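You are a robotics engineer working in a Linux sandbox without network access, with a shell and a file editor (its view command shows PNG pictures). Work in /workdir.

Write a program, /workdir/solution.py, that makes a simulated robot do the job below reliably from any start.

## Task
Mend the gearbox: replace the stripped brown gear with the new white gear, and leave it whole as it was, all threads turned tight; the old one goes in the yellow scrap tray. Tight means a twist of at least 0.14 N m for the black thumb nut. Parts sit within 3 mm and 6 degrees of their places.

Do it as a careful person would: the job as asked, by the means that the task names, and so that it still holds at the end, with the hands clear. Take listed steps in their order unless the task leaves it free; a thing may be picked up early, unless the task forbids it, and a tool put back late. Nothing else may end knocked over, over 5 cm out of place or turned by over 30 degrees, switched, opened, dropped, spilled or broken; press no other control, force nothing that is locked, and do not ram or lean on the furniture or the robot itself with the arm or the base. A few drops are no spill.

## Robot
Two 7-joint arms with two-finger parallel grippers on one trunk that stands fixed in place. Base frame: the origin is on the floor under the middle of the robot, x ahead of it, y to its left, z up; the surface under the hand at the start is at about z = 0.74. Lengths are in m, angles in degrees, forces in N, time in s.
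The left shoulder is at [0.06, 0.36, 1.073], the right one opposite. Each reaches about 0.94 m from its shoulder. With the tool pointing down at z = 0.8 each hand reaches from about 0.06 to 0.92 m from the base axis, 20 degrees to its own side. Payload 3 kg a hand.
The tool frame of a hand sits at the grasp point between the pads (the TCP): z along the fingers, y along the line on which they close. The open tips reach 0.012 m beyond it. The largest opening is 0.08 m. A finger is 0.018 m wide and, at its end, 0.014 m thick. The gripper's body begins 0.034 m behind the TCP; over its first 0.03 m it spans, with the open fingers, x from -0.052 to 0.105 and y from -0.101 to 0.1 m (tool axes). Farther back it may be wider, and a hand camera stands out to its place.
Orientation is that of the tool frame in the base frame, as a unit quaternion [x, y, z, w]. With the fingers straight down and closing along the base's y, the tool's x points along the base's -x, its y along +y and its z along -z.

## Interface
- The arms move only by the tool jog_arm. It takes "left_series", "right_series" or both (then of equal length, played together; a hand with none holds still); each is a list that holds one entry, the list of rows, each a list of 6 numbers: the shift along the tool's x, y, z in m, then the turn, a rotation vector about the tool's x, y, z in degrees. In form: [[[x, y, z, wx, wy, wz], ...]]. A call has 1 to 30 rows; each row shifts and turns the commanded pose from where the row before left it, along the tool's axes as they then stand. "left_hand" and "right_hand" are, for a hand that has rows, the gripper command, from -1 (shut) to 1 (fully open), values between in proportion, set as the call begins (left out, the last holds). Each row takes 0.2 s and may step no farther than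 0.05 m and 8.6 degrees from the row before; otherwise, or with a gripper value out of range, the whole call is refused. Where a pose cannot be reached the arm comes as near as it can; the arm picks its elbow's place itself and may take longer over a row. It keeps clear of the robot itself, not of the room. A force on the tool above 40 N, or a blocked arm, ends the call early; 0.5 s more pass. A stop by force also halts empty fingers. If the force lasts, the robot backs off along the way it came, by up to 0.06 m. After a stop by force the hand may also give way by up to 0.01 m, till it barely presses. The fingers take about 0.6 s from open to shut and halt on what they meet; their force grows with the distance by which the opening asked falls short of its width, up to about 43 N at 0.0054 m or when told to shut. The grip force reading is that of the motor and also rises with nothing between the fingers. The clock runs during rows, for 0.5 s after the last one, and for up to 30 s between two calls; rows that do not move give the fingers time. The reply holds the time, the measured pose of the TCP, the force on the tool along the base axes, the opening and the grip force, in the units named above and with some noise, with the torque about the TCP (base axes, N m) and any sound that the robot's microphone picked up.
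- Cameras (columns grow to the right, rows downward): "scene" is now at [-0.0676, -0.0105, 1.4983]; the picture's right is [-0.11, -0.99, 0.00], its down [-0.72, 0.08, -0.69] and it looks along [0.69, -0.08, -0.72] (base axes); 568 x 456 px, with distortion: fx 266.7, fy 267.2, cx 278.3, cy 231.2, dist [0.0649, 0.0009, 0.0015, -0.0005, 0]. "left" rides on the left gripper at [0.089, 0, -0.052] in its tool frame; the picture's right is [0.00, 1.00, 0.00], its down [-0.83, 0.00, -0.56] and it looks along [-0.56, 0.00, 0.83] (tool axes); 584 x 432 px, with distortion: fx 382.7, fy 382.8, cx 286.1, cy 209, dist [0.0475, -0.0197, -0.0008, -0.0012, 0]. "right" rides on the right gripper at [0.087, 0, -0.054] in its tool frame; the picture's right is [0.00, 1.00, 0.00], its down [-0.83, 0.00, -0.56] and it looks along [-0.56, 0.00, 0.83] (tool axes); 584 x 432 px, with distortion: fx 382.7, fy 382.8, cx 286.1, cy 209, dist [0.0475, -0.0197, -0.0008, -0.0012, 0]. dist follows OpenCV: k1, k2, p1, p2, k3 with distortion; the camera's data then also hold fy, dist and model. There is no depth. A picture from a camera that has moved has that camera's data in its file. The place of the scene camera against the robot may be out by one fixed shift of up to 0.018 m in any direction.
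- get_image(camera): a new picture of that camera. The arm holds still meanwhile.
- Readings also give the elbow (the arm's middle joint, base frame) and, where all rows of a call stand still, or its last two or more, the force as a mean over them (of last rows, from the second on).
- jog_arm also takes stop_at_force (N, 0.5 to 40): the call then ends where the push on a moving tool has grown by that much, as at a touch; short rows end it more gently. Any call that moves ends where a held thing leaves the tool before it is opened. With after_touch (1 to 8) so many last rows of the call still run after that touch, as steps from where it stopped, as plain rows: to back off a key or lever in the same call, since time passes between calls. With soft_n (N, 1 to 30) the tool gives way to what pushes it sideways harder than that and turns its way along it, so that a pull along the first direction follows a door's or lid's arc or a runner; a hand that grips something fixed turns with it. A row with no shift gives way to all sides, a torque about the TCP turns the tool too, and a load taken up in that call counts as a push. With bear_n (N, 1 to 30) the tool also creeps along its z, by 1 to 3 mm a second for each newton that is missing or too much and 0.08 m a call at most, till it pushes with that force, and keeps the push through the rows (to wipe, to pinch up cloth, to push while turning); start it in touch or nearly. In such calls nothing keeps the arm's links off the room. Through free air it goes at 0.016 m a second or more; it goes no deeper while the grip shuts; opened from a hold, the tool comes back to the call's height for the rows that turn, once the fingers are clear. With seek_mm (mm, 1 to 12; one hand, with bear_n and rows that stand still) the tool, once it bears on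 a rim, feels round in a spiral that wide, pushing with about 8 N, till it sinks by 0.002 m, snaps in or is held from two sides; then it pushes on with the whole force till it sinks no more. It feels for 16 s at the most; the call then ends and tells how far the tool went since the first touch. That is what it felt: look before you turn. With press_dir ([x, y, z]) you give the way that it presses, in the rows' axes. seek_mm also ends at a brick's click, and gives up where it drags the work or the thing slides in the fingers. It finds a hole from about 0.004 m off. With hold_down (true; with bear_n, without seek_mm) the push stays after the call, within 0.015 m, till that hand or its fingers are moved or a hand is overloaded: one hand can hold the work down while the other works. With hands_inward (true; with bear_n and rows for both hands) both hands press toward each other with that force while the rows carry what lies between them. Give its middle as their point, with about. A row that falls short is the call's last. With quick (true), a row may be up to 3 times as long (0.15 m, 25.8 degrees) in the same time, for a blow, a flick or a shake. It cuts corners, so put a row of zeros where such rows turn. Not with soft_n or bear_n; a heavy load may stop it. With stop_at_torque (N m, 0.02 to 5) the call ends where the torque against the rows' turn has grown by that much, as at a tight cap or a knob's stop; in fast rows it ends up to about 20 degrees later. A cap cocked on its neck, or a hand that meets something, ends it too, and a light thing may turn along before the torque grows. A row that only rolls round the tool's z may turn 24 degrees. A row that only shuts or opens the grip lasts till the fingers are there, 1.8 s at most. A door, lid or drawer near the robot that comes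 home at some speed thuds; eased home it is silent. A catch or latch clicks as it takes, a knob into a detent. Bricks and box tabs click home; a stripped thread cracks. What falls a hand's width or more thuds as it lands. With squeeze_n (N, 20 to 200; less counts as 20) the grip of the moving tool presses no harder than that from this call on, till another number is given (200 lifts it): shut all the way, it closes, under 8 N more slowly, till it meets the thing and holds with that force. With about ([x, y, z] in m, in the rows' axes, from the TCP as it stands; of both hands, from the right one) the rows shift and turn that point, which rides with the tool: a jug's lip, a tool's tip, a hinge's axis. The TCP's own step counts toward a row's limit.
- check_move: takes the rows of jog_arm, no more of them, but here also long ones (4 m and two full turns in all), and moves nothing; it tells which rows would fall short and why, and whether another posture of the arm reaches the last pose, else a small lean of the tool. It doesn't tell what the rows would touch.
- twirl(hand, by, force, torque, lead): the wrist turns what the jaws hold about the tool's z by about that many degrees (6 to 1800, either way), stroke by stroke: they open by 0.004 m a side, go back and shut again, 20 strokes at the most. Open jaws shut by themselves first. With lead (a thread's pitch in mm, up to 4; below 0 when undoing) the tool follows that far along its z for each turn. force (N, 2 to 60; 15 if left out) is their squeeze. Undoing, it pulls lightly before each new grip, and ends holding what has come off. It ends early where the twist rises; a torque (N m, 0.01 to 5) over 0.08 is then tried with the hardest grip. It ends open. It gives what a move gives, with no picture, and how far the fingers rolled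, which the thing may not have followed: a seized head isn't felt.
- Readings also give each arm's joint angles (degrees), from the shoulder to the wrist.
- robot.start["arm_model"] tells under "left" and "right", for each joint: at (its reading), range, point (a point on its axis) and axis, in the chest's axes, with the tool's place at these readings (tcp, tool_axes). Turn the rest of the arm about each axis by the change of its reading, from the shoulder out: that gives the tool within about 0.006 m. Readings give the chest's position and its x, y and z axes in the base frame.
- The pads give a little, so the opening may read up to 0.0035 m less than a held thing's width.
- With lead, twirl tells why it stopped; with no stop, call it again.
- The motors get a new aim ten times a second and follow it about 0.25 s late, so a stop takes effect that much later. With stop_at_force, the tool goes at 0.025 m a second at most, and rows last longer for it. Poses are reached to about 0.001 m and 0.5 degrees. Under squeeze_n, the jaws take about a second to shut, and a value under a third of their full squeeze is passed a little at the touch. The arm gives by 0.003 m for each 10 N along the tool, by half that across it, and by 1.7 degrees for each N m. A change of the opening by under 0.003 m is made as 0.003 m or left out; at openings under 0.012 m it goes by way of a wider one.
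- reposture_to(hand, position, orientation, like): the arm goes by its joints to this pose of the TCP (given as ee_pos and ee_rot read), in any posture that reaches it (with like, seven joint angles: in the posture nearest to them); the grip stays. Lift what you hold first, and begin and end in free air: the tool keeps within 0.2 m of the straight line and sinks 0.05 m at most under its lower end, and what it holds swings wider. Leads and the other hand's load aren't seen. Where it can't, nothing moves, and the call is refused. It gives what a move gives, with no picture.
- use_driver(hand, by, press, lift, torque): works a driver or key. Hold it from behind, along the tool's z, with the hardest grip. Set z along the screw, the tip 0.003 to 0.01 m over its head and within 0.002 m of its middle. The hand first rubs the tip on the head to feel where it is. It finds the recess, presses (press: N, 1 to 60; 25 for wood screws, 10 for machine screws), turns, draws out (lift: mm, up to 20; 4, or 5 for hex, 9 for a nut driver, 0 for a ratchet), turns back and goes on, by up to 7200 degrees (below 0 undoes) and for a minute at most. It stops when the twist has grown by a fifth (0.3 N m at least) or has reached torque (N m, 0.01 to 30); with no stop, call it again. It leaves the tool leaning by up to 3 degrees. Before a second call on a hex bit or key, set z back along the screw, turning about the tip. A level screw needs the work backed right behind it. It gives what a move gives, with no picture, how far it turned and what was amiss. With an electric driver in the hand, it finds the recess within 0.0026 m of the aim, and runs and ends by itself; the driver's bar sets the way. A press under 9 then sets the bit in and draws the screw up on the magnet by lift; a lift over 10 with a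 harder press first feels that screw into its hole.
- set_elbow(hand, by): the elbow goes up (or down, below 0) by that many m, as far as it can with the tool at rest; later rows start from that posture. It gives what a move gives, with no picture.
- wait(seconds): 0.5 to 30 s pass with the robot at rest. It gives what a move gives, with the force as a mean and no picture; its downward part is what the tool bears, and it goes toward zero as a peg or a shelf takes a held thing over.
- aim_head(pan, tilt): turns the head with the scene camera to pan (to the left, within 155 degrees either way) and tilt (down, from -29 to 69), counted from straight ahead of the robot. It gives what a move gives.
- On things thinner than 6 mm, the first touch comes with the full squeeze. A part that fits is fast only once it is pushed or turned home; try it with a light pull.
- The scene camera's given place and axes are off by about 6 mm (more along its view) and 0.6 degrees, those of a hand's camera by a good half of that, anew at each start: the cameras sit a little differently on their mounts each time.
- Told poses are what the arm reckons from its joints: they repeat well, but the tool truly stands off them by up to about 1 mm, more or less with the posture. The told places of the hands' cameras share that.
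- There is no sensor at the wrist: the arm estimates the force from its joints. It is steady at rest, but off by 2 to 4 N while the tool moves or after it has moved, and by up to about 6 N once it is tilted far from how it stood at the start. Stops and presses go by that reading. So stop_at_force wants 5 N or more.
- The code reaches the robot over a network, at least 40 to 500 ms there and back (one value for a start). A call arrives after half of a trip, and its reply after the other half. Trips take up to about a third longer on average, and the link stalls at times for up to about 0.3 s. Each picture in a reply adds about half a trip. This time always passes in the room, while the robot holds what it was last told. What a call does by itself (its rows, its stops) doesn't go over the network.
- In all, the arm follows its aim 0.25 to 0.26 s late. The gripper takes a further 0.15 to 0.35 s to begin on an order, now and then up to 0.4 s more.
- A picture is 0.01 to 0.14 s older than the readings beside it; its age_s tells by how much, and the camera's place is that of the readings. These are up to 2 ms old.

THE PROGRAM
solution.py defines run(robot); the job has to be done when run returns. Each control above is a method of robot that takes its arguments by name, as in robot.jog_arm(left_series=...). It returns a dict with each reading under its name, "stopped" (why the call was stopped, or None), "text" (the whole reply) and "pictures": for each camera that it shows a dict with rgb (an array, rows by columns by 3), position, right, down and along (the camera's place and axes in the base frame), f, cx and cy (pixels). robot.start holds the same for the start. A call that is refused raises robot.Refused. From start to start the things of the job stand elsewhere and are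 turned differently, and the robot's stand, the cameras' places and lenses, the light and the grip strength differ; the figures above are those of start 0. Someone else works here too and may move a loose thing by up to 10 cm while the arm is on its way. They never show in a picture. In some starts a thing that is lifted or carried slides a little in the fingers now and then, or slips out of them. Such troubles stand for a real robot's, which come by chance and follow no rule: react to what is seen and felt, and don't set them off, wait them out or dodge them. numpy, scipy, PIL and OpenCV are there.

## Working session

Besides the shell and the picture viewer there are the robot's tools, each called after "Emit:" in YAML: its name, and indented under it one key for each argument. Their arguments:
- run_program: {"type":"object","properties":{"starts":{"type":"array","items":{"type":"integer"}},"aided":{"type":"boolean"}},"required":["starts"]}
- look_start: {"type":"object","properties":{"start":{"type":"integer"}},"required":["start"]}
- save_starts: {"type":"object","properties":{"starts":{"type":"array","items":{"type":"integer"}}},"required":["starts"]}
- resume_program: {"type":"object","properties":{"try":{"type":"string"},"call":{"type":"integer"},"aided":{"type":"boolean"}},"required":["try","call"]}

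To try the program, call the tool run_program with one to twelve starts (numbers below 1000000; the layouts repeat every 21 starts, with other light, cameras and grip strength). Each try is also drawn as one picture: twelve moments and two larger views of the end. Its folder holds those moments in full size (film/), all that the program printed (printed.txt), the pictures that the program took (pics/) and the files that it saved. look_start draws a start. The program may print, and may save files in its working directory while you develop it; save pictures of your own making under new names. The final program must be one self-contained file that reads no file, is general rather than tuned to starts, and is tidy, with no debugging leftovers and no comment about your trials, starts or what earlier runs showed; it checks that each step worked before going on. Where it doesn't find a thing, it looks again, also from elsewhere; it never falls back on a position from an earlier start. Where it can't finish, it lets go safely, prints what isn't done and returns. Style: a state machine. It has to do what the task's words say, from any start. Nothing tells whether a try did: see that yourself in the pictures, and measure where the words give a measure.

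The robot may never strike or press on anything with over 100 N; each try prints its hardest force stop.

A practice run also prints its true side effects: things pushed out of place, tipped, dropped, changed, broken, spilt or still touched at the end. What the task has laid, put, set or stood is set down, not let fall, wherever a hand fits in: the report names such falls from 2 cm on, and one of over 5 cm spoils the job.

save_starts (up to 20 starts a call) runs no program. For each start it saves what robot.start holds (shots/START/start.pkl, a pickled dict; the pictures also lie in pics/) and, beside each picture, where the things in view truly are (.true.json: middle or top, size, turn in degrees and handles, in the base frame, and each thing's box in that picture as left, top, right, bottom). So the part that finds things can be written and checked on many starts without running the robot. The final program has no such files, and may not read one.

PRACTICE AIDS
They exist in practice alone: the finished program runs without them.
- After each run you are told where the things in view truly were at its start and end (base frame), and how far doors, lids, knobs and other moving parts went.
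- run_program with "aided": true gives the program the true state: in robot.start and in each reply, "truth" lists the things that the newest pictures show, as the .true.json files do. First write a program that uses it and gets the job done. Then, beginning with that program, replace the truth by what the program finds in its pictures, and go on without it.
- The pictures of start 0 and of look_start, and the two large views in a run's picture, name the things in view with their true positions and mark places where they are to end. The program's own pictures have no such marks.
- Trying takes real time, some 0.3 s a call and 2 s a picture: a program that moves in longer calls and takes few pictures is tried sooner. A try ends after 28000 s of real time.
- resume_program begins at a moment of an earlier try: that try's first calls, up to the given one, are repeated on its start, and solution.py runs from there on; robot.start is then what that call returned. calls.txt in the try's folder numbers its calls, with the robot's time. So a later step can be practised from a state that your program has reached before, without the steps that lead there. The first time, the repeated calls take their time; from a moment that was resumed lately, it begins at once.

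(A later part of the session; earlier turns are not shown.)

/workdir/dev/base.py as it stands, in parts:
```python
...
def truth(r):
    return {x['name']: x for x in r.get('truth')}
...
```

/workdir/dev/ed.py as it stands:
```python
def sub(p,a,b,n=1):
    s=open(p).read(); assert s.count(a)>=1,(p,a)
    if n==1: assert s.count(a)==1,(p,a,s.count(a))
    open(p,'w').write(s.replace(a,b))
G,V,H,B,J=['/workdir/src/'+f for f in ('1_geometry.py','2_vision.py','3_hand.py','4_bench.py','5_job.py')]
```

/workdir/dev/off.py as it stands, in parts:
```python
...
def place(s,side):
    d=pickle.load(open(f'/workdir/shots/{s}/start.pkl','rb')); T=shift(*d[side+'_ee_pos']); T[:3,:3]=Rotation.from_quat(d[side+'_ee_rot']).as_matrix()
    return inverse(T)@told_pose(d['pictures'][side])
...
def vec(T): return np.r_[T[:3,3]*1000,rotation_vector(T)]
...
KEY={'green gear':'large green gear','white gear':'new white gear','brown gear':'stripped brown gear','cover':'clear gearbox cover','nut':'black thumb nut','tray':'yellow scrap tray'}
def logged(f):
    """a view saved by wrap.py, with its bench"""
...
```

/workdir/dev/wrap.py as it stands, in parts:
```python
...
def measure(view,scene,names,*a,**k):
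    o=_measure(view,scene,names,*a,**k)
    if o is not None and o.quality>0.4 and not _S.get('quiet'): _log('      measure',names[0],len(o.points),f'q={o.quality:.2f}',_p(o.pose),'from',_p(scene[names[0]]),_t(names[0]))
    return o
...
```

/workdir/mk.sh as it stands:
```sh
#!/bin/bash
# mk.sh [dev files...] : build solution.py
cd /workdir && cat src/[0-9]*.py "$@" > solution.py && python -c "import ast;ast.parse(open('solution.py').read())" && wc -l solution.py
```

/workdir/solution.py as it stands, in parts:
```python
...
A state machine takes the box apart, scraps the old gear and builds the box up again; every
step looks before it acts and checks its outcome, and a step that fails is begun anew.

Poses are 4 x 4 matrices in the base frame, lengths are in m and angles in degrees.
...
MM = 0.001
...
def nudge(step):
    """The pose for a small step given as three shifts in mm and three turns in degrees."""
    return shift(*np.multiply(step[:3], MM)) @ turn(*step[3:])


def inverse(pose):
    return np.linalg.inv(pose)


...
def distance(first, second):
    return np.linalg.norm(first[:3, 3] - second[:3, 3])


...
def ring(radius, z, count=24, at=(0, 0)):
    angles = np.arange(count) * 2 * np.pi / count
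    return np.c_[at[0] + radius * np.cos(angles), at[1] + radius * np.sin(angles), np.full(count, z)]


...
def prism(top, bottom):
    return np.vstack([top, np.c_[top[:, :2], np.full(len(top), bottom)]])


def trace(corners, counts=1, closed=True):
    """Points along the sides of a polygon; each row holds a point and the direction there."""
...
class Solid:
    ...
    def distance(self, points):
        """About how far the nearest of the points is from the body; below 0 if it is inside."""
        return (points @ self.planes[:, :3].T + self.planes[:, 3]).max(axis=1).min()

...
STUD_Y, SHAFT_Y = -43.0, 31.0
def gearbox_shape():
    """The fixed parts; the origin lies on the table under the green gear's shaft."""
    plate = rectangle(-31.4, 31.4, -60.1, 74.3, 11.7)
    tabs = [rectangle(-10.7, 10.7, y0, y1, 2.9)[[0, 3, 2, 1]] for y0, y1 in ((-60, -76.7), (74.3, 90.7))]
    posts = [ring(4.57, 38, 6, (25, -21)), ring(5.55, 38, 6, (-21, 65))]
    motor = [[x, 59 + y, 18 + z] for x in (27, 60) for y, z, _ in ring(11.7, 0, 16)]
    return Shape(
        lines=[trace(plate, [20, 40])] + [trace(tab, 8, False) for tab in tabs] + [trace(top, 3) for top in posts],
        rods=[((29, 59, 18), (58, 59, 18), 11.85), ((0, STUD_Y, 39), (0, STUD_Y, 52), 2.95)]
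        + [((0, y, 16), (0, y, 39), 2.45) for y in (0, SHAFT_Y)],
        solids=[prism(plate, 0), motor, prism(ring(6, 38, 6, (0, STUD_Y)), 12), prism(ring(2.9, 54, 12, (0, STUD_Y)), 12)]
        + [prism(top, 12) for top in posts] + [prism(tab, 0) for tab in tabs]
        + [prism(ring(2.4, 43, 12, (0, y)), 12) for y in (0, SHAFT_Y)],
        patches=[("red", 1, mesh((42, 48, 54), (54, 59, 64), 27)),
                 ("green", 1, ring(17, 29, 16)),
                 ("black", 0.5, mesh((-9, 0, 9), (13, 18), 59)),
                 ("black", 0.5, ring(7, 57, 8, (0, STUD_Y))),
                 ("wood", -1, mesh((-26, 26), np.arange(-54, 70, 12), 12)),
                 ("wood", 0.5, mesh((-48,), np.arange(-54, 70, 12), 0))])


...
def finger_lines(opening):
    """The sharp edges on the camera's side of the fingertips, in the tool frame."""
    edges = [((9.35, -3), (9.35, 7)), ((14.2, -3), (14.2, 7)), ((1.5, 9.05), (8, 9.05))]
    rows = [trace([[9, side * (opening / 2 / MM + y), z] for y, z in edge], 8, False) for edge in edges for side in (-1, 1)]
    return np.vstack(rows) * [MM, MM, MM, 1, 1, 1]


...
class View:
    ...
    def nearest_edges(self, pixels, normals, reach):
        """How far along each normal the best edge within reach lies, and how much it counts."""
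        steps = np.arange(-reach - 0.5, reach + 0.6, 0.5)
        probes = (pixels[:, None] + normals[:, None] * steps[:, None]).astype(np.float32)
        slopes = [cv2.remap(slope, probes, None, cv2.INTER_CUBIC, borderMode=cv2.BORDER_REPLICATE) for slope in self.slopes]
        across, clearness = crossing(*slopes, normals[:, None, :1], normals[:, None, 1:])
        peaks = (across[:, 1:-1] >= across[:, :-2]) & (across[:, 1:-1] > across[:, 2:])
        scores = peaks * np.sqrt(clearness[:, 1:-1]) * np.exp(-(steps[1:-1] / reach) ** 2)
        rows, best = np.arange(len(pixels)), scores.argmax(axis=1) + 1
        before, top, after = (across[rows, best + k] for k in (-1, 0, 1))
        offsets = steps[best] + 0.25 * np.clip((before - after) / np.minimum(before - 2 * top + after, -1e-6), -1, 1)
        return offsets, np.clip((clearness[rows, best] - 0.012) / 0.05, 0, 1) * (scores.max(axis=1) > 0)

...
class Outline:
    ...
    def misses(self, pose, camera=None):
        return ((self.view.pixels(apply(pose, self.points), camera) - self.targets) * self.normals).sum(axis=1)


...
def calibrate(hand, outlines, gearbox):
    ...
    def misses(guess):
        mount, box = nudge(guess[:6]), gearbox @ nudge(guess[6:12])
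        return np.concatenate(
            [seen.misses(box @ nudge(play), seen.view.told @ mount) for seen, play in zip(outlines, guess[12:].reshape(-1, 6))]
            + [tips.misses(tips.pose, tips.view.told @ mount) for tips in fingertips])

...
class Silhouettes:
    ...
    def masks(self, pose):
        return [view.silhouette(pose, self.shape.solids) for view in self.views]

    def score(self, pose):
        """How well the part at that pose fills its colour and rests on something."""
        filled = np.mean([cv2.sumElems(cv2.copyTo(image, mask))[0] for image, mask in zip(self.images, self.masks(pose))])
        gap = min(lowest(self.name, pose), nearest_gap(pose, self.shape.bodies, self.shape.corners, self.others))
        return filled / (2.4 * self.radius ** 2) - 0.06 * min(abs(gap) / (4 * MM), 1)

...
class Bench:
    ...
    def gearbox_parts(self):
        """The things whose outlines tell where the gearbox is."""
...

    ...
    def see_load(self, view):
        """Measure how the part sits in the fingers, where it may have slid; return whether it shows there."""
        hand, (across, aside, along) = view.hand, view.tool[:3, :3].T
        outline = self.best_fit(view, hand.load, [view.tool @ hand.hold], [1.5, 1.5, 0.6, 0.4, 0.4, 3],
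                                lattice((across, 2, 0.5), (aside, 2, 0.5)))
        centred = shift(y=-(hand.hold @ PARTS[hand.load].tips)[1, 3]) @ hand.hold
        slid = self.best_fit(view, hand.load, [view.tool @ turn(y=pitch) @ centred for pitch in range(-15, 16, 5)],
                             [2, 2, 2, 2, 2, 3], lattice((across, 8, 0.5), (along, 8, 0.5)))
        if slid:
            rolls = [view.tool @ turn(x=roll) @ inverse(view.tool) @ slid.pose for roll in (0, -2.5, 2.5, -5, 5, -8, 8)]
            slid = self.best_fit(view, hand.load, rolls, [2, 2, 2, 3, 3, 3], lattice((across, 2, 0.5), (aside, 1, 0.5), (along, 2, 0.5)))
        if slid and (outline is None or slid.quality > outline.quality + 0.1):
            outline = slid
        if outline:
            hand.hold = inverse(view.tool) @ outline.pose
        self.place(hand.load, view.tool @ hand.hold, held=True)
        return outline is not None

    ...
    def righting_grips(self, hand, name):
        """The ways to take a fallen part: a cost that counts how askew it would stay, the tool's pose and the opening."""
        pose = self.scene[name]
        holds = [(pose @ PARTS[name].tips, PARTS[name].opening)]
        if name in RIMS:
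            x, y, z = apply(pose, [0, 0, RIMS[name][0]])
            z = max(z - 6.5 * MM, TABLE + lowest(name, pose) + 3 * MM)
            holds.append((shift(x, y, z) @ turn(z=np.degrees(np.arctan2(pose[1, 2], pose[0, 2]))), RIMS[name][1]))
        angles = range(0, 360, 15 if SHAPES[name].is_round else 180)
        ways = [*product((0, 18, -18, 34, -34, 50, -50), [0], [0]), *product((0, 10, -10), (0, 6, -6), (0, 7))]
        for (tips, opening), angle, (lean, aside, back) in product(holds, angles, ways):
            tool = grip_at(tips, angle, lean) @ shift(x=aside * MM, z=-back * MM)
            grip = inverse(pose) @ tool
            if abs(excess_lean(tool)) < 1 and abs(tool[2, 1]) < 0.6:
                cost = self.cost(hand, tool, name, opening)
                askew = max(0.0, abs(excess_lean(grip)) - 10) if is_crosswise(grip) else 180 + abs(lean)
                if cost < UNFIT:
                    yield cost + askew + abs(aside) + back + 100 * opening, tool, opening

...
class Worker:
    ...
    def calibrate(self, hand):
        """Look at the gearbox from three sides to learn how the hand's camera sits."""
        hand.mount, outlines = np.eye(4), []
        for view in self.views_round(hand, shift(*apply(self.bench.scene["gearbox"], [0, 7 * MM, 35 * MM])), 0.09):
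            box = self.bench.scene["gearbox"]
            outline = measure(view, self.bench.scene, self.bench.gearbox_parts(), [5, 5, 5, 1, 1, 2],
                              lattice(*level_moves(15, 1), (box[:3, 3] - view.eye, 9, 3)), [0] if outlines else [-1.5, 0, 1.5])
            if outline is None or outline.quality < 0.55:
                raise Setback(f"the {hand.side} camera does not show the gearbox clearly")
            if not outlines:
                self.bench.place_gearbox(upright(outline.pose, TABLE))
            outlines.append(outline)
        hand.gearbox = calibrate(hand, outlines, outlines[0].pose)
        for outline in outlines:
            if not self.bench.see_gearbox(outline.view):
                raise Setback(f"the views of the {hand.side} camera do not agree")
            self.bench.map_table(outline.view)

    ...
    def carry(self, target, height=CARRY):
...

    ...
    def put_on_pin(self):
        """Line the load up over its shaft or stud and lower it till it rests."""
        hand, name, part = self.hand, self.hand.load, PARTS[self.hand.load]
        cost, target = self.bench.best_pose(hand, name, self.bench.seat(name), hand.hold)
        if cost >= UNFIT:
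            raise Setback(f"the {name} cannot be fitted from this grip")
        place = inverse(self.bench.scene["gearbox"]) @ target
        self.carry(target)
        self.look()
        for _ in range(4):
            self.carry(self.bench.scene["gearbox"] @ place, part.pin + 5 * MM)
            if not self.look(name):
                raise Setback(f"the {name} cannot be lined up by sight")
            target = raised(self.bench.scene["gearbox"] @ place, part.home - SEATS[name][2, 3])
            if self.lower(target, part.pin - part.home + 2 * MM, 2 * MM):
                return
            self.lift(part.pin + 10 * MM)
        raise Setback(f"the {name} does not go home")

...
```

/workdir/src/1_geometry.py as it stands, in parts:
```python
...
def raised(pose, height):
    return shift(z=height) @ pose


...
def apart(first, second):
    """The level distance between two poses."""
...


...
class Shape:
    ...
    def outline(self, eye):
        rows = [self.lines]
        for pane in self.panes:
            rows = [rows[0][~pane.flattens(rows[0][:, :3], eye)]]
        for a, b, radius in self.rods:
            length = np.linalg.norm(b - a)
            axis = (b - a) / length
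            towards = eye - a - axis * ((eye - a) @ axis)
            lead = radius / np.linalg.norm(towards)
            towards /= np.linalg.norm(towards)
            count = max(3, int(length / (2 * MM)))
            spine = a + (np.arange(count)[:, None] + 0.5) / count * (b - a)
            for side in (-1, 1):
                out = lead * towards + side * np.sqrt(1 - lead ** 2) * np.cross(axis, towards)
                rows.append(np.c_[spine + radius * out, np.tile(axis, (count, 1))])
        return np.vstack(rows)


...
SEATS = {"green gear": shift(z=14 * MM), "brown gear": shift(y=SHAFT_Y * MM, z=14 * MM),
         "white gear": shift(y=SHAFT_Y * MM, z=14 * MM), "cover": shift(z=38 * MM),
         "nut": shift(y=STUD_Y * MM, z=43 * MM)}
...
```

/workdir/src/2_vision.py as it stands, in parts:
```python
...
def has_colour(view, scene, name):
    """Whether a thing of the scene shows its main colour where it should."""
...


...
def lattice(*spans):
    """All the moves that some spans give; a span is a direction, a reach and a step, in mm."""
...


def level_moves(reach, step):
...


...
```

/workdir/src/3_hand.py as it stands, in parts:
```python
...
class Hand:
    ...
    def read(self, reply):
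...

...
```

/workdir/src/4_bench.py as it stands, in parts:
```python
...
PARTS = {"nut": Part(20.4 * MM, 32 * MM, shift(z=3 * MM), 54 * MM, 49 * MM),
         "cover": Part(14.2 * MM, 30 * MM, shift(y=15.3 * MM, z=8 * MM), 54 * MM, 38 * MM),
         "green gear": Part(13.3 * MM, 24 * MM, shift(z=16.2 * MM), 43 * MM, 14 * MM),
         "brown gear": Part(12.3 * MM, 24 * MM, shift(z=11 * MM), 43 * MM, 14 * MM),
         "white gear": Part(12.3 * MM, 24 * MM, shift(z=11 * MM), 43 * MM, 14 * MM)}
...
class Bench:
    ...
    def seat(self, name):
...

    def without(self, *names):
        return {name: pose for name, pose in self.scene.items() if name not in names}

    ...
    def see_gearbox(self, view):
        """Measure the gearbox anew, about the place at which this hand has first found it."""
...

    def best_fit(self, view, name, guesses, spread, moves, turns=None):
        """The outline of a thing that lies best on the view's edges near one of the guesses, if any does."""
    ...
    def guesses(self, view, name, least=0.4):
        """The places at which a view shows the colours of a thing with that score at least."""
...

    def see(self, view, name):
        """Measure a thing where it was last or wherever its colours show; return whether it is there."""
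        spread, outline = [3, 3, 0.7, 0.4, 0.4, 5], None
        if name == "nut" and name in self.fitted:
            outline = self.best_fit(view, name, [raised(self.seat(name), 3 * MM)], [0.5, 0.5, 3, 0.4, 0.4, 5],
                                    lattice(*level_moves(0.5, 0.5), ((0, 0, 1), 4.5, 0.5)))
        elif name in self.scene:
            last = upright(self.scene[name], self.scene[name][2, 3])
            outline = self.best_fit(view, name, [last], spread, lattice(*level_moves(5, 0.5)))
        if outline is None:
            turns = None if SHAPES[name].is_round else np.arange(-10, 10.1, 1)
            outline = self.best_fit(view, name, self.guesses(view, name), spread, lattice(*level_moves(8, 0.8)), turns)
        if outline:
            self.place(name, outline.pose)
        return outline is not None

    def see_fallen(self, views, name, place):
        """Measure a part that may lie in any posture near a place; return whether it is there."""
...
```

```bash
cd /workdir && cp -r src src_v30 && python - <<'EOF'
exec(open('dev/ed.py').read())
sub(G,"            lead = radius / np.linalg.norm(towards)\n","            lead = min(radius / np.linalg.norm(towards), 1.0)\n")
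sub(B,'''            outline = self.best_fit(view, name, self.guesses(view, name), spread, lattice(*level_moves(8, 0.8)), turns)
        if outline:
            self.place(name, outline.pose)
''','''            outline = self.best_fit(view, name, self.guesses(view, name), spread, lattice(*level_moves(8, 0.8)), turns)
        if outline is None and name in PARTS:       # it may have fallen on to its pin
            outline = self.best_fit(view, name, [self.home(name)], spread, lattice(*level_moves(1, 0.5)))
        if outline:
            self.place(name, outline.pose)
''')
sub(B,'''    def without(self, *names):''','''    def home(self, name):
        """Where a part comes to rest on its shaft or stud."""
        return raised(self.seat(name), PARTS[name].home - SEATS[name][2, 3])

    def without(self, *names):''')
EOF
cat dev/off.py; cat dev/x9.py; grep -n "v09[0-9]" runs/030_start303/log.txt | head -20; awk 'length>120{print FILENAME": "FNR": "length}' src/*.py
```

```text
"""offline helpers"""
import glob,pickle,json,time,sys,types
_log=print; _p=lambda T:''; _t=lambda n:''
src=''.join(open(f).read() for f in sorted(glob.glob('/workdir/'+__import__('os').environ.get('SRC','src')+'/[0-9]*.py')))
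exec(compile(src,'src','exec'))
np.set_printoptions(suppress=True,linewidth=200,precision=2)
def fake(side='left'): return types.SimpleNamespace(mount=np.eye(4),side=side,pose=np.eye(4),opening=0.08)
def place(s,side):
    d=pickle.load(open(f'/workdir/shots/{s}/start.pkl','rb')); T=shift(*d[side+'_ee_pos']); T[:3,:3]=Rotation.from_quat(d[side+'_ee_rot']).as_matrix()
    return inverse(T)@told_pose(d['pictures'][side])
def load(f,h):
    if not hasattr(h,'camera_place'): h.camera_place=place(int(f.split('_start')[1].split('/')[0]),h.side)
    d=pickle.load(open(f,'rb')); h.pose=shift(*d['p']); h.pose[:3,:3]=d['R']; h.opening=d['w']
    v=View(d['P'],h); v.truth={t['name']:t for t in d.get('truth') or []}; v.name=f; return v
def start_view(s,side,h=None):
    h=h or fake(side); d=pickle.load(open(f'/workdir/shots/{s}/start.pkl','rb'))
    h.pose=shift(*d[side+'_ee_pos']); h.pose[:3,:3]=Rotation.from_quat(d[side+'_ee_rot']).as_matrix(); h.opening=d[side+'_width']
    h.camera_place=place(s,side); v=View(d['pictures'][side],h); v.name=f'{s}{side}'; return v
def start_truth(s):
    T={}
    for f in glob.glob(f'/workdir/shots/{s}/pics/*.true.json'):
        for t in json.load(open(f))['things']: T[t['name']]=t
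    return T
def closed(box,names=('green gear','brown gear','cover','nut')): return {'gearbox':box,**{n:box@SEATS[n] for n in names}}
def vec(T): return np.r_[T[:3,3]*1000,rotation_vector(T)]
def draw(v,outs,k=2):
    img=cv2.resize(v.rgb[...,::-1],None,fx=k,fy=k,interpolation=cv2.INTER_CUBIC); img=(255*(img.clip(0,255)/255.)**0.7).astype(np.uint8)
    for o in outs:
        if o is None: continue
        uv=o.project(o.pose)[0]; ok=(o.weights>0.1)&(abs(o.misses(o.pose))<0.8)
        for u,g in zip(uv,ok): cv2.circle(img,tuple(np.round(((u+0.5)*k-0.5)*8).astype(int)),8,(0,0,255) if g else (255,0,0),-1,cv2.LINE_AA,3)
    return img
KEY={'green gear':'large green gear','white gear':'new white gear','brown gear':'stripped brown gear','cover':'clear gearbox cover','nut':'black thumb nut','tray':'yellow scrap tray'}
def logged(f):
    """a view saved by wrap.py, with its bench"""
    d=pickle.load(open(f,'rb'))
    h=types.SimpleNamespace(**{k:d[k] for k in ('side','mount','camera_place','gearbox','load','hold','opening')})
    P=dict(rgb=cv2.imdecode(d['png'],1),f=d['focal'][0],fy=d['focal'][1],cx=d['centre'][0],cy=d['centre'][1],dist=d['dist'],position=d['told'][:3,3],right=d['told'][:3,0],down=d['told'][:3,1],along=d['told'][:3,2])
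    v=View(P,h); h.pose=v.tool; v.truth=d['truth']; v.name=f; v.state=d['state']; v.t=d['t']
    b=Bench(); b.scene=d['scene']; b.fitted=d['fitted']
    if h.load: b.scene[h.load]=v.tool@h.hold
    v.bench=b; return v
def crop(v,o,k=4,w=420,h=420):
    c=(o.project(o.pose)[0].mean(0)*k).astype(int); im=cv2.copyMakeBorder(draw(v,[o],k),600,600,600,600,0)
    return im[max(0,c[1]+600-h//2):c[1]+600+h//2,max(0,c[0]+600-w//2):c[0]+600+w//2]
def sheet(tiles,n,out='/workdir/tmp/a.png'):
    tiles=[cv2.resize(t,tiles[0].shape[1::-1]) for t in tiles]; tiles=tiles+[tiles[0]*0]*(-len(tiles)%n)
    cv2.imwrite(out,np.vstack([np.hstack(tiles[i:i+n]) for i in range(0,len(tiles),n)]))
def _run(robot):
    import time
    job=restore(robot); seed=int(time.time())%100000; rng=np.random.default_rng(seed); print('seed',seed)
    for name,mode in PLAN:
        if name is None: continue
        try:
            job.take(name); h=job.hand
            target=job.bench.free_spot(h)
            if mode=='box':
                p=apply(job.bench.scene['gearbox'],[rng.uniform(-.045,.015),rng.uniform(-.06,.075),0]); target=shift(*(p-target[:3,3])*[1,1,0])@target
            job.carry(target)
            a=rng.uniform(0,6.28); d=np.array([np.cos(a),np.sin(a),0]); here=h.pose.copy()
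            h.travel(shift(*(-0.03*d))@here)
            h.load=None; h.jog(h.rows([(shift(*(0.01*d))@here,0.01)]),PARTS[name].width+0.006)
            h.load=name; h.opening=0; n=_S['n']; t0=_S['t']; _log('DROP',name,mode)
            for attempt in range(2):
                try:
                    job.recover()
                    if attempt: job.find(name)
                    break
                except Setback as e: print('   ',e)
            else: print('GAVE UP',name,mode,'v',n+1); PLAN[:]=[p if p[0]!=name else (None,None) for p in PLAN]; continue
            print(name,mode,'v',n+1,'->',_p(job.bench.scene[name]),_t(name),name in job.bench.fitted,f"{_S['t']-t0:.0f}s")
            if name in job.bench.fitted: job.take(name); job.park()
        except Setback as e: print('SETBACK',name,e); job.recover()
517:1205.9 #330   LOOK v090 left (773.7 19.1 82.2 h-75.4 t6.1) load None
532:1225.8 #339   LOOK v091 left (749.4 -22.0 110.1 h-29.2 t0.4) load None
536:1228.6 #341   LOOK v092 left (712.4 -3.9 122.4 h-29.2 t21.8) load None
538:1232.5 #343   LOOK v093 left (748.3 -22.3 129.7 h-89.0 t0.3) load None
540:1237.5 #345   LOOK v094 left (747.5 -23.9 129.9 h30.7 t0.0) load None
545:1249.4 #347   LOOK v095 left (708.9 -22.8 239.5 h-0.0 t0.2) load None
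548:1257.2 #350   LOOK v096 right (679.3 -149.5 278.7 h0.2 t19.9) load None
551:1265.2 #353   LOOK v097 left (679.1 150.6 281.5 h0.0 t19.7) load None
554:1272.8 #356   LOOK v098 right (550.8 -120.4 279.6 h0.1 t0.1) load None
556:1276.2 #358   LOOK v099 right (600.4 -201.0 280.5 h49.6 t0.2) load None
src/1_geometry.py: 206: 122
src/1_geometry.py: 307: 124
src/2_vision.py: 139: 124
src/2_vision.py: 319: 127
src/2_vision.py: 363: 122
src/4_bench.py: 173: 137
src/4_bench.py: 248: 122
src/5_job.py: 140: 127
```

```bash
cd /workdir/dev && cat > t42.py <<'EOF'
exec(open('off.py').read())
for n in (91,92,93,94):
    v=logged(f'/workdir/runs/030_start303/v{n:03d}.pkl'); b=v.bench
    b.see_gearbox(v); r=b.see(v,'white gear'); print(n,r,b.fitted,vec(b.scene['white gear']), v.truth.get(KEY['white gear'],{}).get('centre'))
# false positives: empty shaft / brown gear / parts elsewhere
import itertools
bad=0;n=0;best={}
for run in ('022_start300','022_start301','022_start305','022_start308'):
    for f in sorted(glob.glob(f'/workdir/runs/{run}/v*.pkl')):
        v=logged(f); b=v.bench
        if v.hand.gearbox is None or 'gearbox' not in b.scene: continue
        b.see_gearbox(v)
        for name in PARTS:
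            if name in b.fitted or name==v.hand.load: continue
            if name in b.scene and apart(b.scene[name],b.seat(name))<0.005: continue
            o=measure(v,{**b.scene,name:b.home(name)},[name],[3,3,.7,.4,.4,5],lattice(*level_moves(1,.5)))
            if o is None: continue
            n+=1
            if o.quality>0.4: print(f[-22:],name,len(o.points),round(o.quality,2),has_colour(v,{**b.scene,name:o.pose},name),b.fitted)
print(n)
EOF
python t42.py
```

```text
91 True ['white gear'] [734.53 -48.51 754.61  -0.15   0.23  -1.48] [0.735, -0.048, 0.765]
92 True ['white gear'] [734.14 -48.16 754.72  -0.09   0.16  -1.5 ] [0.735, -0.048, 0.765]
93 True ['white gear'] [734.69 -48.39 754.84  -0.09   0.11  -1.46] [0.735, -0.048, 0.765]
94 True ['white gear'] [734.38 -48.71 754.34  -0.18   0.06  -1.44] [0.735, -0.048, 0.765]
/022_start300/v007.pkl white gear 163 0.48 False ['brown gear', 'green gear', 'cover', 'nut']
/022_start300/v009.pkl white gear 88 0.5 False ['brown gear', 'green gear', 'cover', 'nut']
/022_start300/v010.pkl white gear 89 0.45 False ['brown gear', 'green gear', 'cover', 'nut']
/022_start300/v011.pkl white gear 96 0.44 False ['brown gear', 'green gear', 'cover', 'nut']
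/022_start300/v014.pkl white gear 184 0.54 False ['brown gear', 'green gear', 'cover']
/022_start300/v017.pkl white gear 151 0.59 False ['brown gear', 'green gear']
/022_start300/v018.pkl white gear 157 0.67 False ['brown gear']
/022_start300/v019.pkl white gear 124 0.66 False ['brown gear']
/022_start300/v021.pkl white gear 243 0.67 False ['brown gear']
/022_start300/v027.pkl brown gear 231 0.81 False ['white gear']
/022_start300/v028.pkl cover 33 0.45 False ['white gear']
/022_start300/v028.pkl brown gear 57 0.86 False ['white gear']
/022_start300/v029.pkl brown gear 254 0.78 False ['white gear']
/022_start300/v030.pkl brown gear 250 0.8 False ['white gear']
/022_start300/v031.pkl brown gear 206 0.7 False ['white gear', 'green gear']
/022_start300/v033.pkl brown gear 187 0.77 False ['white gear', 'green gear']
/022_start300/v034.pkl brown gear 182 0.74 False ['white gear', 'green gear']
/022_start300/v035.pkl brown gear 183 0.72 False ['white gear', 'green gear', 'cover']
/022_start300/v036.pkl brown gear 42 0.55 False ['white gear', 'green gear', 'cover']
/022_start300/v037.pkl brown gear 99 0.79 False ['white gear', 'green gear', 'cover']
/022_start300/v038.pkl brown gear 97 0.75 False ['white gear', 'green gear', 'cover']
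/022_start300/v039.pkl brown gear 93 0.77 False ['white gear', 'green gear', 'cover', 'nut']
/022_start300/v040.pkl brown gear 81 0.6 False ['white gear', 'green gear', 'cover', 'nut']
/022_start300/v041.pkl brown gear 95 0.77 False ['white gear', 'green gear', 'cover', 'nut']
/022_start300/v042.pkl brown gear 156 0.78 False ['white gear', 'green gear', 'cover', 'nut']
/022_start301/v009.pkl white gear 151 0.42 False ['brown gear', 'green gear', 'cover', 'nut']
/022_start301/v010.pkl white gear 89 0.46 False ['brown gear', 'green gear', 'cover', 'nut']
/022_start301/v011.pkl white gear 88 0.44 False ['brown gear', 'green gear', 'cover', 'nut']
/022_start301/v012.pkl white gear 88 0.49 False ['brown gear', 'green gear', 'cover', 'nut']
/022_start301/v014.pkl white gear 89 0.44 False ['brown gear', 'green gear', 'cover']
/022_start301/v015.pkl white gear 175 0.57 False ['brown gear', 'green gear', 'cover']
/022_start301/v018.pkl white gear 150 0.64 False ['brown gear', 'green gear']
/022_start301/v021.pkl white gear 233 0.55 False ['brown gear']
/022_start301/v022.pkl white gear 241 0.66 False ['brown gear']
/022_start301/v028.pkl brown gear 238 0.77 False ['white gear']
/022_start301/v029.pkl brown gear 54 0.65 False ['white gear']
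/022_start301/v030.pkl brown gear 253 0.79 False ['white gear']
/022_start301/v031.pkl brown gear 250 0.78 False ['white gear']
/022_start301/v032.pkl brown gear 205 0.77 False ['white gear', 'green gear']
/022_start301/v034.pkl brown gear 183 0.77 False ['white gear', 'green gear']
/022_start301/v035.pkl brown gear 177 0.77 False ['white gear', 'green gear']
/022_start301/v036.pkl brown gear 182 0.77 False ['white gear', 'green gear', 'cover']
/022_start301/v037.pkl brown gear 94 0.61 False ['white gear', 'green gear', 'cover']
/022_start301/v038.pkl brown gear 94 0.76 False ['white gear', 'green gear', 'cover']
/022_start301/v039.pkl brown gear 102 0.79 False ['white gear', 'green gear', 'cover']
/022_start301/v040.pkl brown gear 89 0.78 False ['white gear', 'green gear', 'cover', 'nut']
/022_start301/v041.pkl brown gear 80 0.74 False ['white gear', 'green gear', 'cover', 'nut']
/022_start301/v042.pkl brown gear 89 0.78 False ['white gear', 'green gear', 'cover', 'nut']
/022_start301/v043.pkl brown gear 44 0.7 False ['white gear', 'green gear', 'cover', 'nut']
/022_start301/v044.pkl brown gear 151 0.58 False ['white gear', 'green gear', 'cover', 'nut']
/022_start301/v045.pkl brown gear 151 0.58 False ['white gear', 'green gear', 'cover', 'nut']
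/022_start305/v007.pkl white gear 158 0.51 False ['brown gear', 'green gear', 'cover', 'nut']
/022_start305/v009.pkl white gear 87 0.4 False ['brown gear', 'green gear', 'cover', 'nut']
/022_start305/v010.pkl white gear 84 0.46 False ['brown gear', 'green gear', 'cover', 'nut']
/022_start305/v014.pkl white gear 182 0.5 False ['brown gear', 'green gear', 'cover']
/022_start305/v017.pkl white gear 205 0.63 False ['brown gear', 'green gear']
/022_start305/v018.pkl white gear 163 0.56 False ['brown gear']
/022_start305/v019.pkl white gear 84 0.52 False ['brown gear']
/022_start305/v021.pkl white gear 242 0.67 False ['brown gear']
/022_start305/v027.pkl brown gear 241 0.77 False ['white gear']
/022_start305/v028.pkl brown gear 28 0.54 False ['white gear']
/022_start305/v029.pkl brown gear 250 0.86 False ['white gear']
/022_start305/v030.pkl brown gear 248 0.86 False ['white gear']
/022_start305/v031.pkl brown gear 203 0.83 False ['white gear', 'green gear']
/022_start305/v033.pkl brown gear 164 0.77 False ['white gear', 'green gear']
/022_start305/v034.pkl brown gear 159 0.75 False ['white gear', 'green gear']
/022_start305/v035.pkl brown gear 184 0.72 False ['white gear', 'green gear', 'cover']
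/022_start305/v037.pkl brown gear 101 0.82 False ['white gear', 'green gear', 'cover']
/022_start305/v038.pkl brown gear 103 0.79 False ['white gear', 'green gear', 'cover']
/022_start305/v039.pkl brown gear 78 0.72 False ['white gear', 'green gear', 'cover', 'nut']
/022_start305/v040.pkl brown gear 63 0.43 False ['white gear', 'green gear', 'cover', 'nut']
/022_start305/v041.pkl brown gear 84 0.79 False ['white gear', 'green gear', 'cover', 'nut']
/022_start305/v042.pkl brown gear 108 0.5 False ['white gear', 'green gear', 'cover', 'nut']
/022_start308/v008.pkl white gear 179 0.45 False ['brown gear', 'green gear', 'cover', 'nut']
/022_start308/v009.pkl white gear 88 0.44 False ['brown gear', 'green gear', 'cover', 'nut']
/022_start308/v010.pkl white gear 88 0.44 False ['brown gear', 'green gear', 'cover', 'nut']
/022_start308/v011.pkl white gear 87 0.43 False ['brown gear', 'green gear', 'cover', 'nut']
/022_start308/v012.pkl white gear 31 0.45 False ['brown gear', 'green gear', 'cover']
/022_start308/v013.pkl white gear 73 0.41 False ['brown gear', 'green gear', 'cover']
/022_start308/v014.pkl white gear 182 0.65 False ['brown gear', 'green gear', 'cover']
/022_start308/v017.pkl white gear 150 0.58 False ['brown gear', 'green gear']
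/022_start308/v020.pkl white gear 232 0.55 False ['brown gear']
/022_start308/v021.pkl white gear 243 0.68 False ['brown gear']
/022_start308/v027.pkl brown gear 243 0.81 False ['white gear']
/022_start308/v029.pkl brown gear 115 0.77 False ['white gear']
/022_start308/v031.pkl brown gear 152 0.84 False ['white gear', 'green gear']
/022_start308/v033.pkl brown gear 186 0.76 False ['white gear', 'green gear']
/022_start308/v034.pkl brown gear 177 0.8 False ['white gear', 'green gear']
/022_start308/v035.pkl brown gear 182 0.79 False ['white gear', 'green gear', 'cover']
/022_start308/v036.pkl brown gear 70 0.61 False ['white gear', 'green gear', 'cover']
/022_start308/v037.pkl brown gear 83 0.77 False ['white gear', 'green gear', 'cover']
/022_start308/v038.pkl brown gear 93 0.83 False ['white gear', 'green gear', 'cover']
/022_start308/v039.pkl brown gear 88 0.77 False ['white gear', 'green gear', 'cover', 'nut']
/022_start308/v040.pkl brown gear 55 0.65 False ['white gear', 'green gear', 'cover', 'nut']
/022_start308/v041.pkl brown gear 89 0.75 False ['white gear', 'green gear', 'cover', 'nut']
/022_start308/v042.pkl brown gear 64 0.66 False ['white gear', 'green gear', 'cover', 'nut']
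/022_start308/v043.pkl brown gear 133 0.56 False ['white gear', 'green gear', 'cover', 'nut']
/022_start308/v044.pkl brown gear 132 0.55 False ['white gear', 'green gear', 'cover', 'nut']
235
```

```bash
cd /workdir && python - <<'EOF'
exec(open('dev/ed.py').read())
sub(B,'''        if outline is None and name in PARTS:       # it may have fallen on to its pin
''','''        if outline is None and name in PARTS and self.has_free_seat(name):      # it may have fallen on to its pin
''')
sub(B,'''    def without(self, *names):''','''    def has_free_seat(self, name):
        return all(distance(self.seat(name), self.seat(other)) > 1 * MM for other in self.fitted)

    def without(self, *names):''')
sub(J,'''            target = raised(self.bench.scene["gearbox"] @ place, part.home - SEATS[name][2, 3])
''','''            target = self.bench.home(name) @ spin
''')
sub(J,'''        place = inverse(self.bench.scene["gearbox"]) @ target
''','''        spin = inverse(self.bench.seat(name)) @ target
''')
sub(J,'''            self.carry(self.bench.scene["gearbox"] @ place, part.pin + 5 * MM)
''','''            self.carry(self.bench.seat(name) @ spin, part.pin + 5 * MM)
''')
# long lines
sub(G,'''        solids=[prism(plate, 0), motor, prism(ring(6, 38, 6, (0, STUD_Y)), 12), prism(ring(2.9, 54, 12, (0, STUD_Y)), 12)]
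        + [prism(top, 12) for top in posts] + [prism(tab, 0) for tab in tabs]
        + [prism(ring(2.4, 43, 12, (0, y)), 12) for y in (0, SHAFT_Y)],
''','''        solids=[prism(plate, 0), motor] + [prism(top, 12) for top in stud + posts + shafts]
        + [prism(tab, 0) for tab in tabs],
''')
sub(G,'''    motor = [[x, 59''','''    stud = [ring(6, 38, 6, (0, STUD_Y)), ring(2.9, 54, 12, (0, STUD_Y))]
    shafts = [ring(2.4, 43, 12, (0, y)) for y in (0, SHAFT_Y)]
    motor = [[x, 59''')
sub(G,'''    rows = [trace([[9, side * (opening / 2 / MM + y), z] for y, z in edge], 8, False) for edge in edges for side in (-1, 1)]
''','''    rows = [trace([[9, side * (opening / 2 / MM + y), z] for y, z in edge], 8, False)
            for edge in edges for side in (-1, 1)]
''')
sub(V,'''        slopes = [cv2.remap(slope, probes, None, cv2.INTER_CUBIC, borderMode=cv2.BORDER_REPLICATE) for slope in self.slopes]
''','''        slopes = [cv2.remap(slope, probes, None, cv2.INTER_CUBIC, borderMode=cv2.BORDER_REPLICATE)
                  for slope in self.slopes]
''')
sub(V,'''        mount, box = nudge(guess[:6]), gearbox @ nudge(guess[6:12])
        return np.concatenate(
            [seen.misses(box @ nudge(play), seen.view.told @ mount) for seen, play in zip(outlines, guess[12:].reshape(-1, 6))]
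''','''        mount, box, plays = nudge(guess[:6]), gearbox @ nudge(guess[6:12]), guess[12:].reshape(-1, 6)
        return np.concatenate(
            [seen.misses(box @ nudge(play), seen.view.told @ mount) for seen, play in zip(outlines, plays)]
''')
sub(V,'''        filled = np.mean([cv2.sumElems(cv2.copyTo(image, mask))[0] for image, mask in zip(self.images, self.masks(pose))])
''','''        filled = np.mean([cv2.sumElems(cv2.copyTo(image, mask))[0]
                          for image, mask in zip(self.images, self.masks(pose))])
''')
sub(B,'''            slid = self.best_fit(view, hand.load, rolls, [2, 2, 2, 3, 3, 3], lattice((across, 2, 0.5), (aside, 1, 0.5), (along, 2, 0.5)))
''','''            slid = self.best_fit(view, hand.load, rolls, [2, 2, 2, 3, 3, 3],
                                 lattice((across, 2, 0.5), (aside, 1, 0.5), (along, 2, 0.5)))
''')
sub(B,'''"""The ways to take a fallen part: a cost that counts how askew it would stay, the tool's pose and the opening."""''','''"""The ways to take a fallen part: a cost that counts how askew it stays, the tool's pose and the opening."""''')
sub(J,'''            outline = measure(view, self.bench.scene, self.bench.gearbox_parts(), [5, 5, 5, 1, 1, 2],
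                              lattice(*level_moves(15, 1), (box[:3, 3] - view.eye, 9, 3)), [0] if outlines else [-1.5, 0, 1.5])
''','''            moves = lattice(*level_moves(15, 1), (box[:3, 3] - view.eye, 9, 3))
            outline = measure(view, self.bench.scene, self.bench.gearbox_parts(), [5, 5, 5, 1, 1, 2],
                              moves, [0] if outlines else [-1.5, 0, 1.5])
''')
sub(G,'''step looks before it acts and checks its outcome, and a step that fails is begun anew.
''','''step looks before it acts and checks its outcome, and a step that fails is begun anew. A part
that has been moved or has slipped out of the fingers is searched for, and stood up if need be.
''')
EOF
awk 'length>120{print FILENAME": "FNR": "length}' src/*.py; ./mk.sh; python -m pyflakes solution.py 2>&1 | head; cd dev; python t42.py 2>&1 | head -4
```

```text
1643 solution.py
python3.13: No module named pyflakes
91 True ['white gear'] [734.53 -48.51 754.61  -0.15   0.23  -1.48] [0.735, -0.048, 0.765]
92 True ['white gear'] [734.14 -48.16 754.72  -0.09   0.16  -1.5 ] [0.735, -0.048, 0.765]
93 True ['white gear'] [734.69 -48.39 754.84  -0.09   0.11  -1.46] [0.735, -0.048, 0.765]
94 True ['white gear'] [734.38 -48.71 754.34  -0.18   0.06  -1.44] [0.735, -0.048, 0.765]
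```

```bash
cd /workdir && ./mk.sh dev/wrap.py
```

```text
1714 solution.py
```

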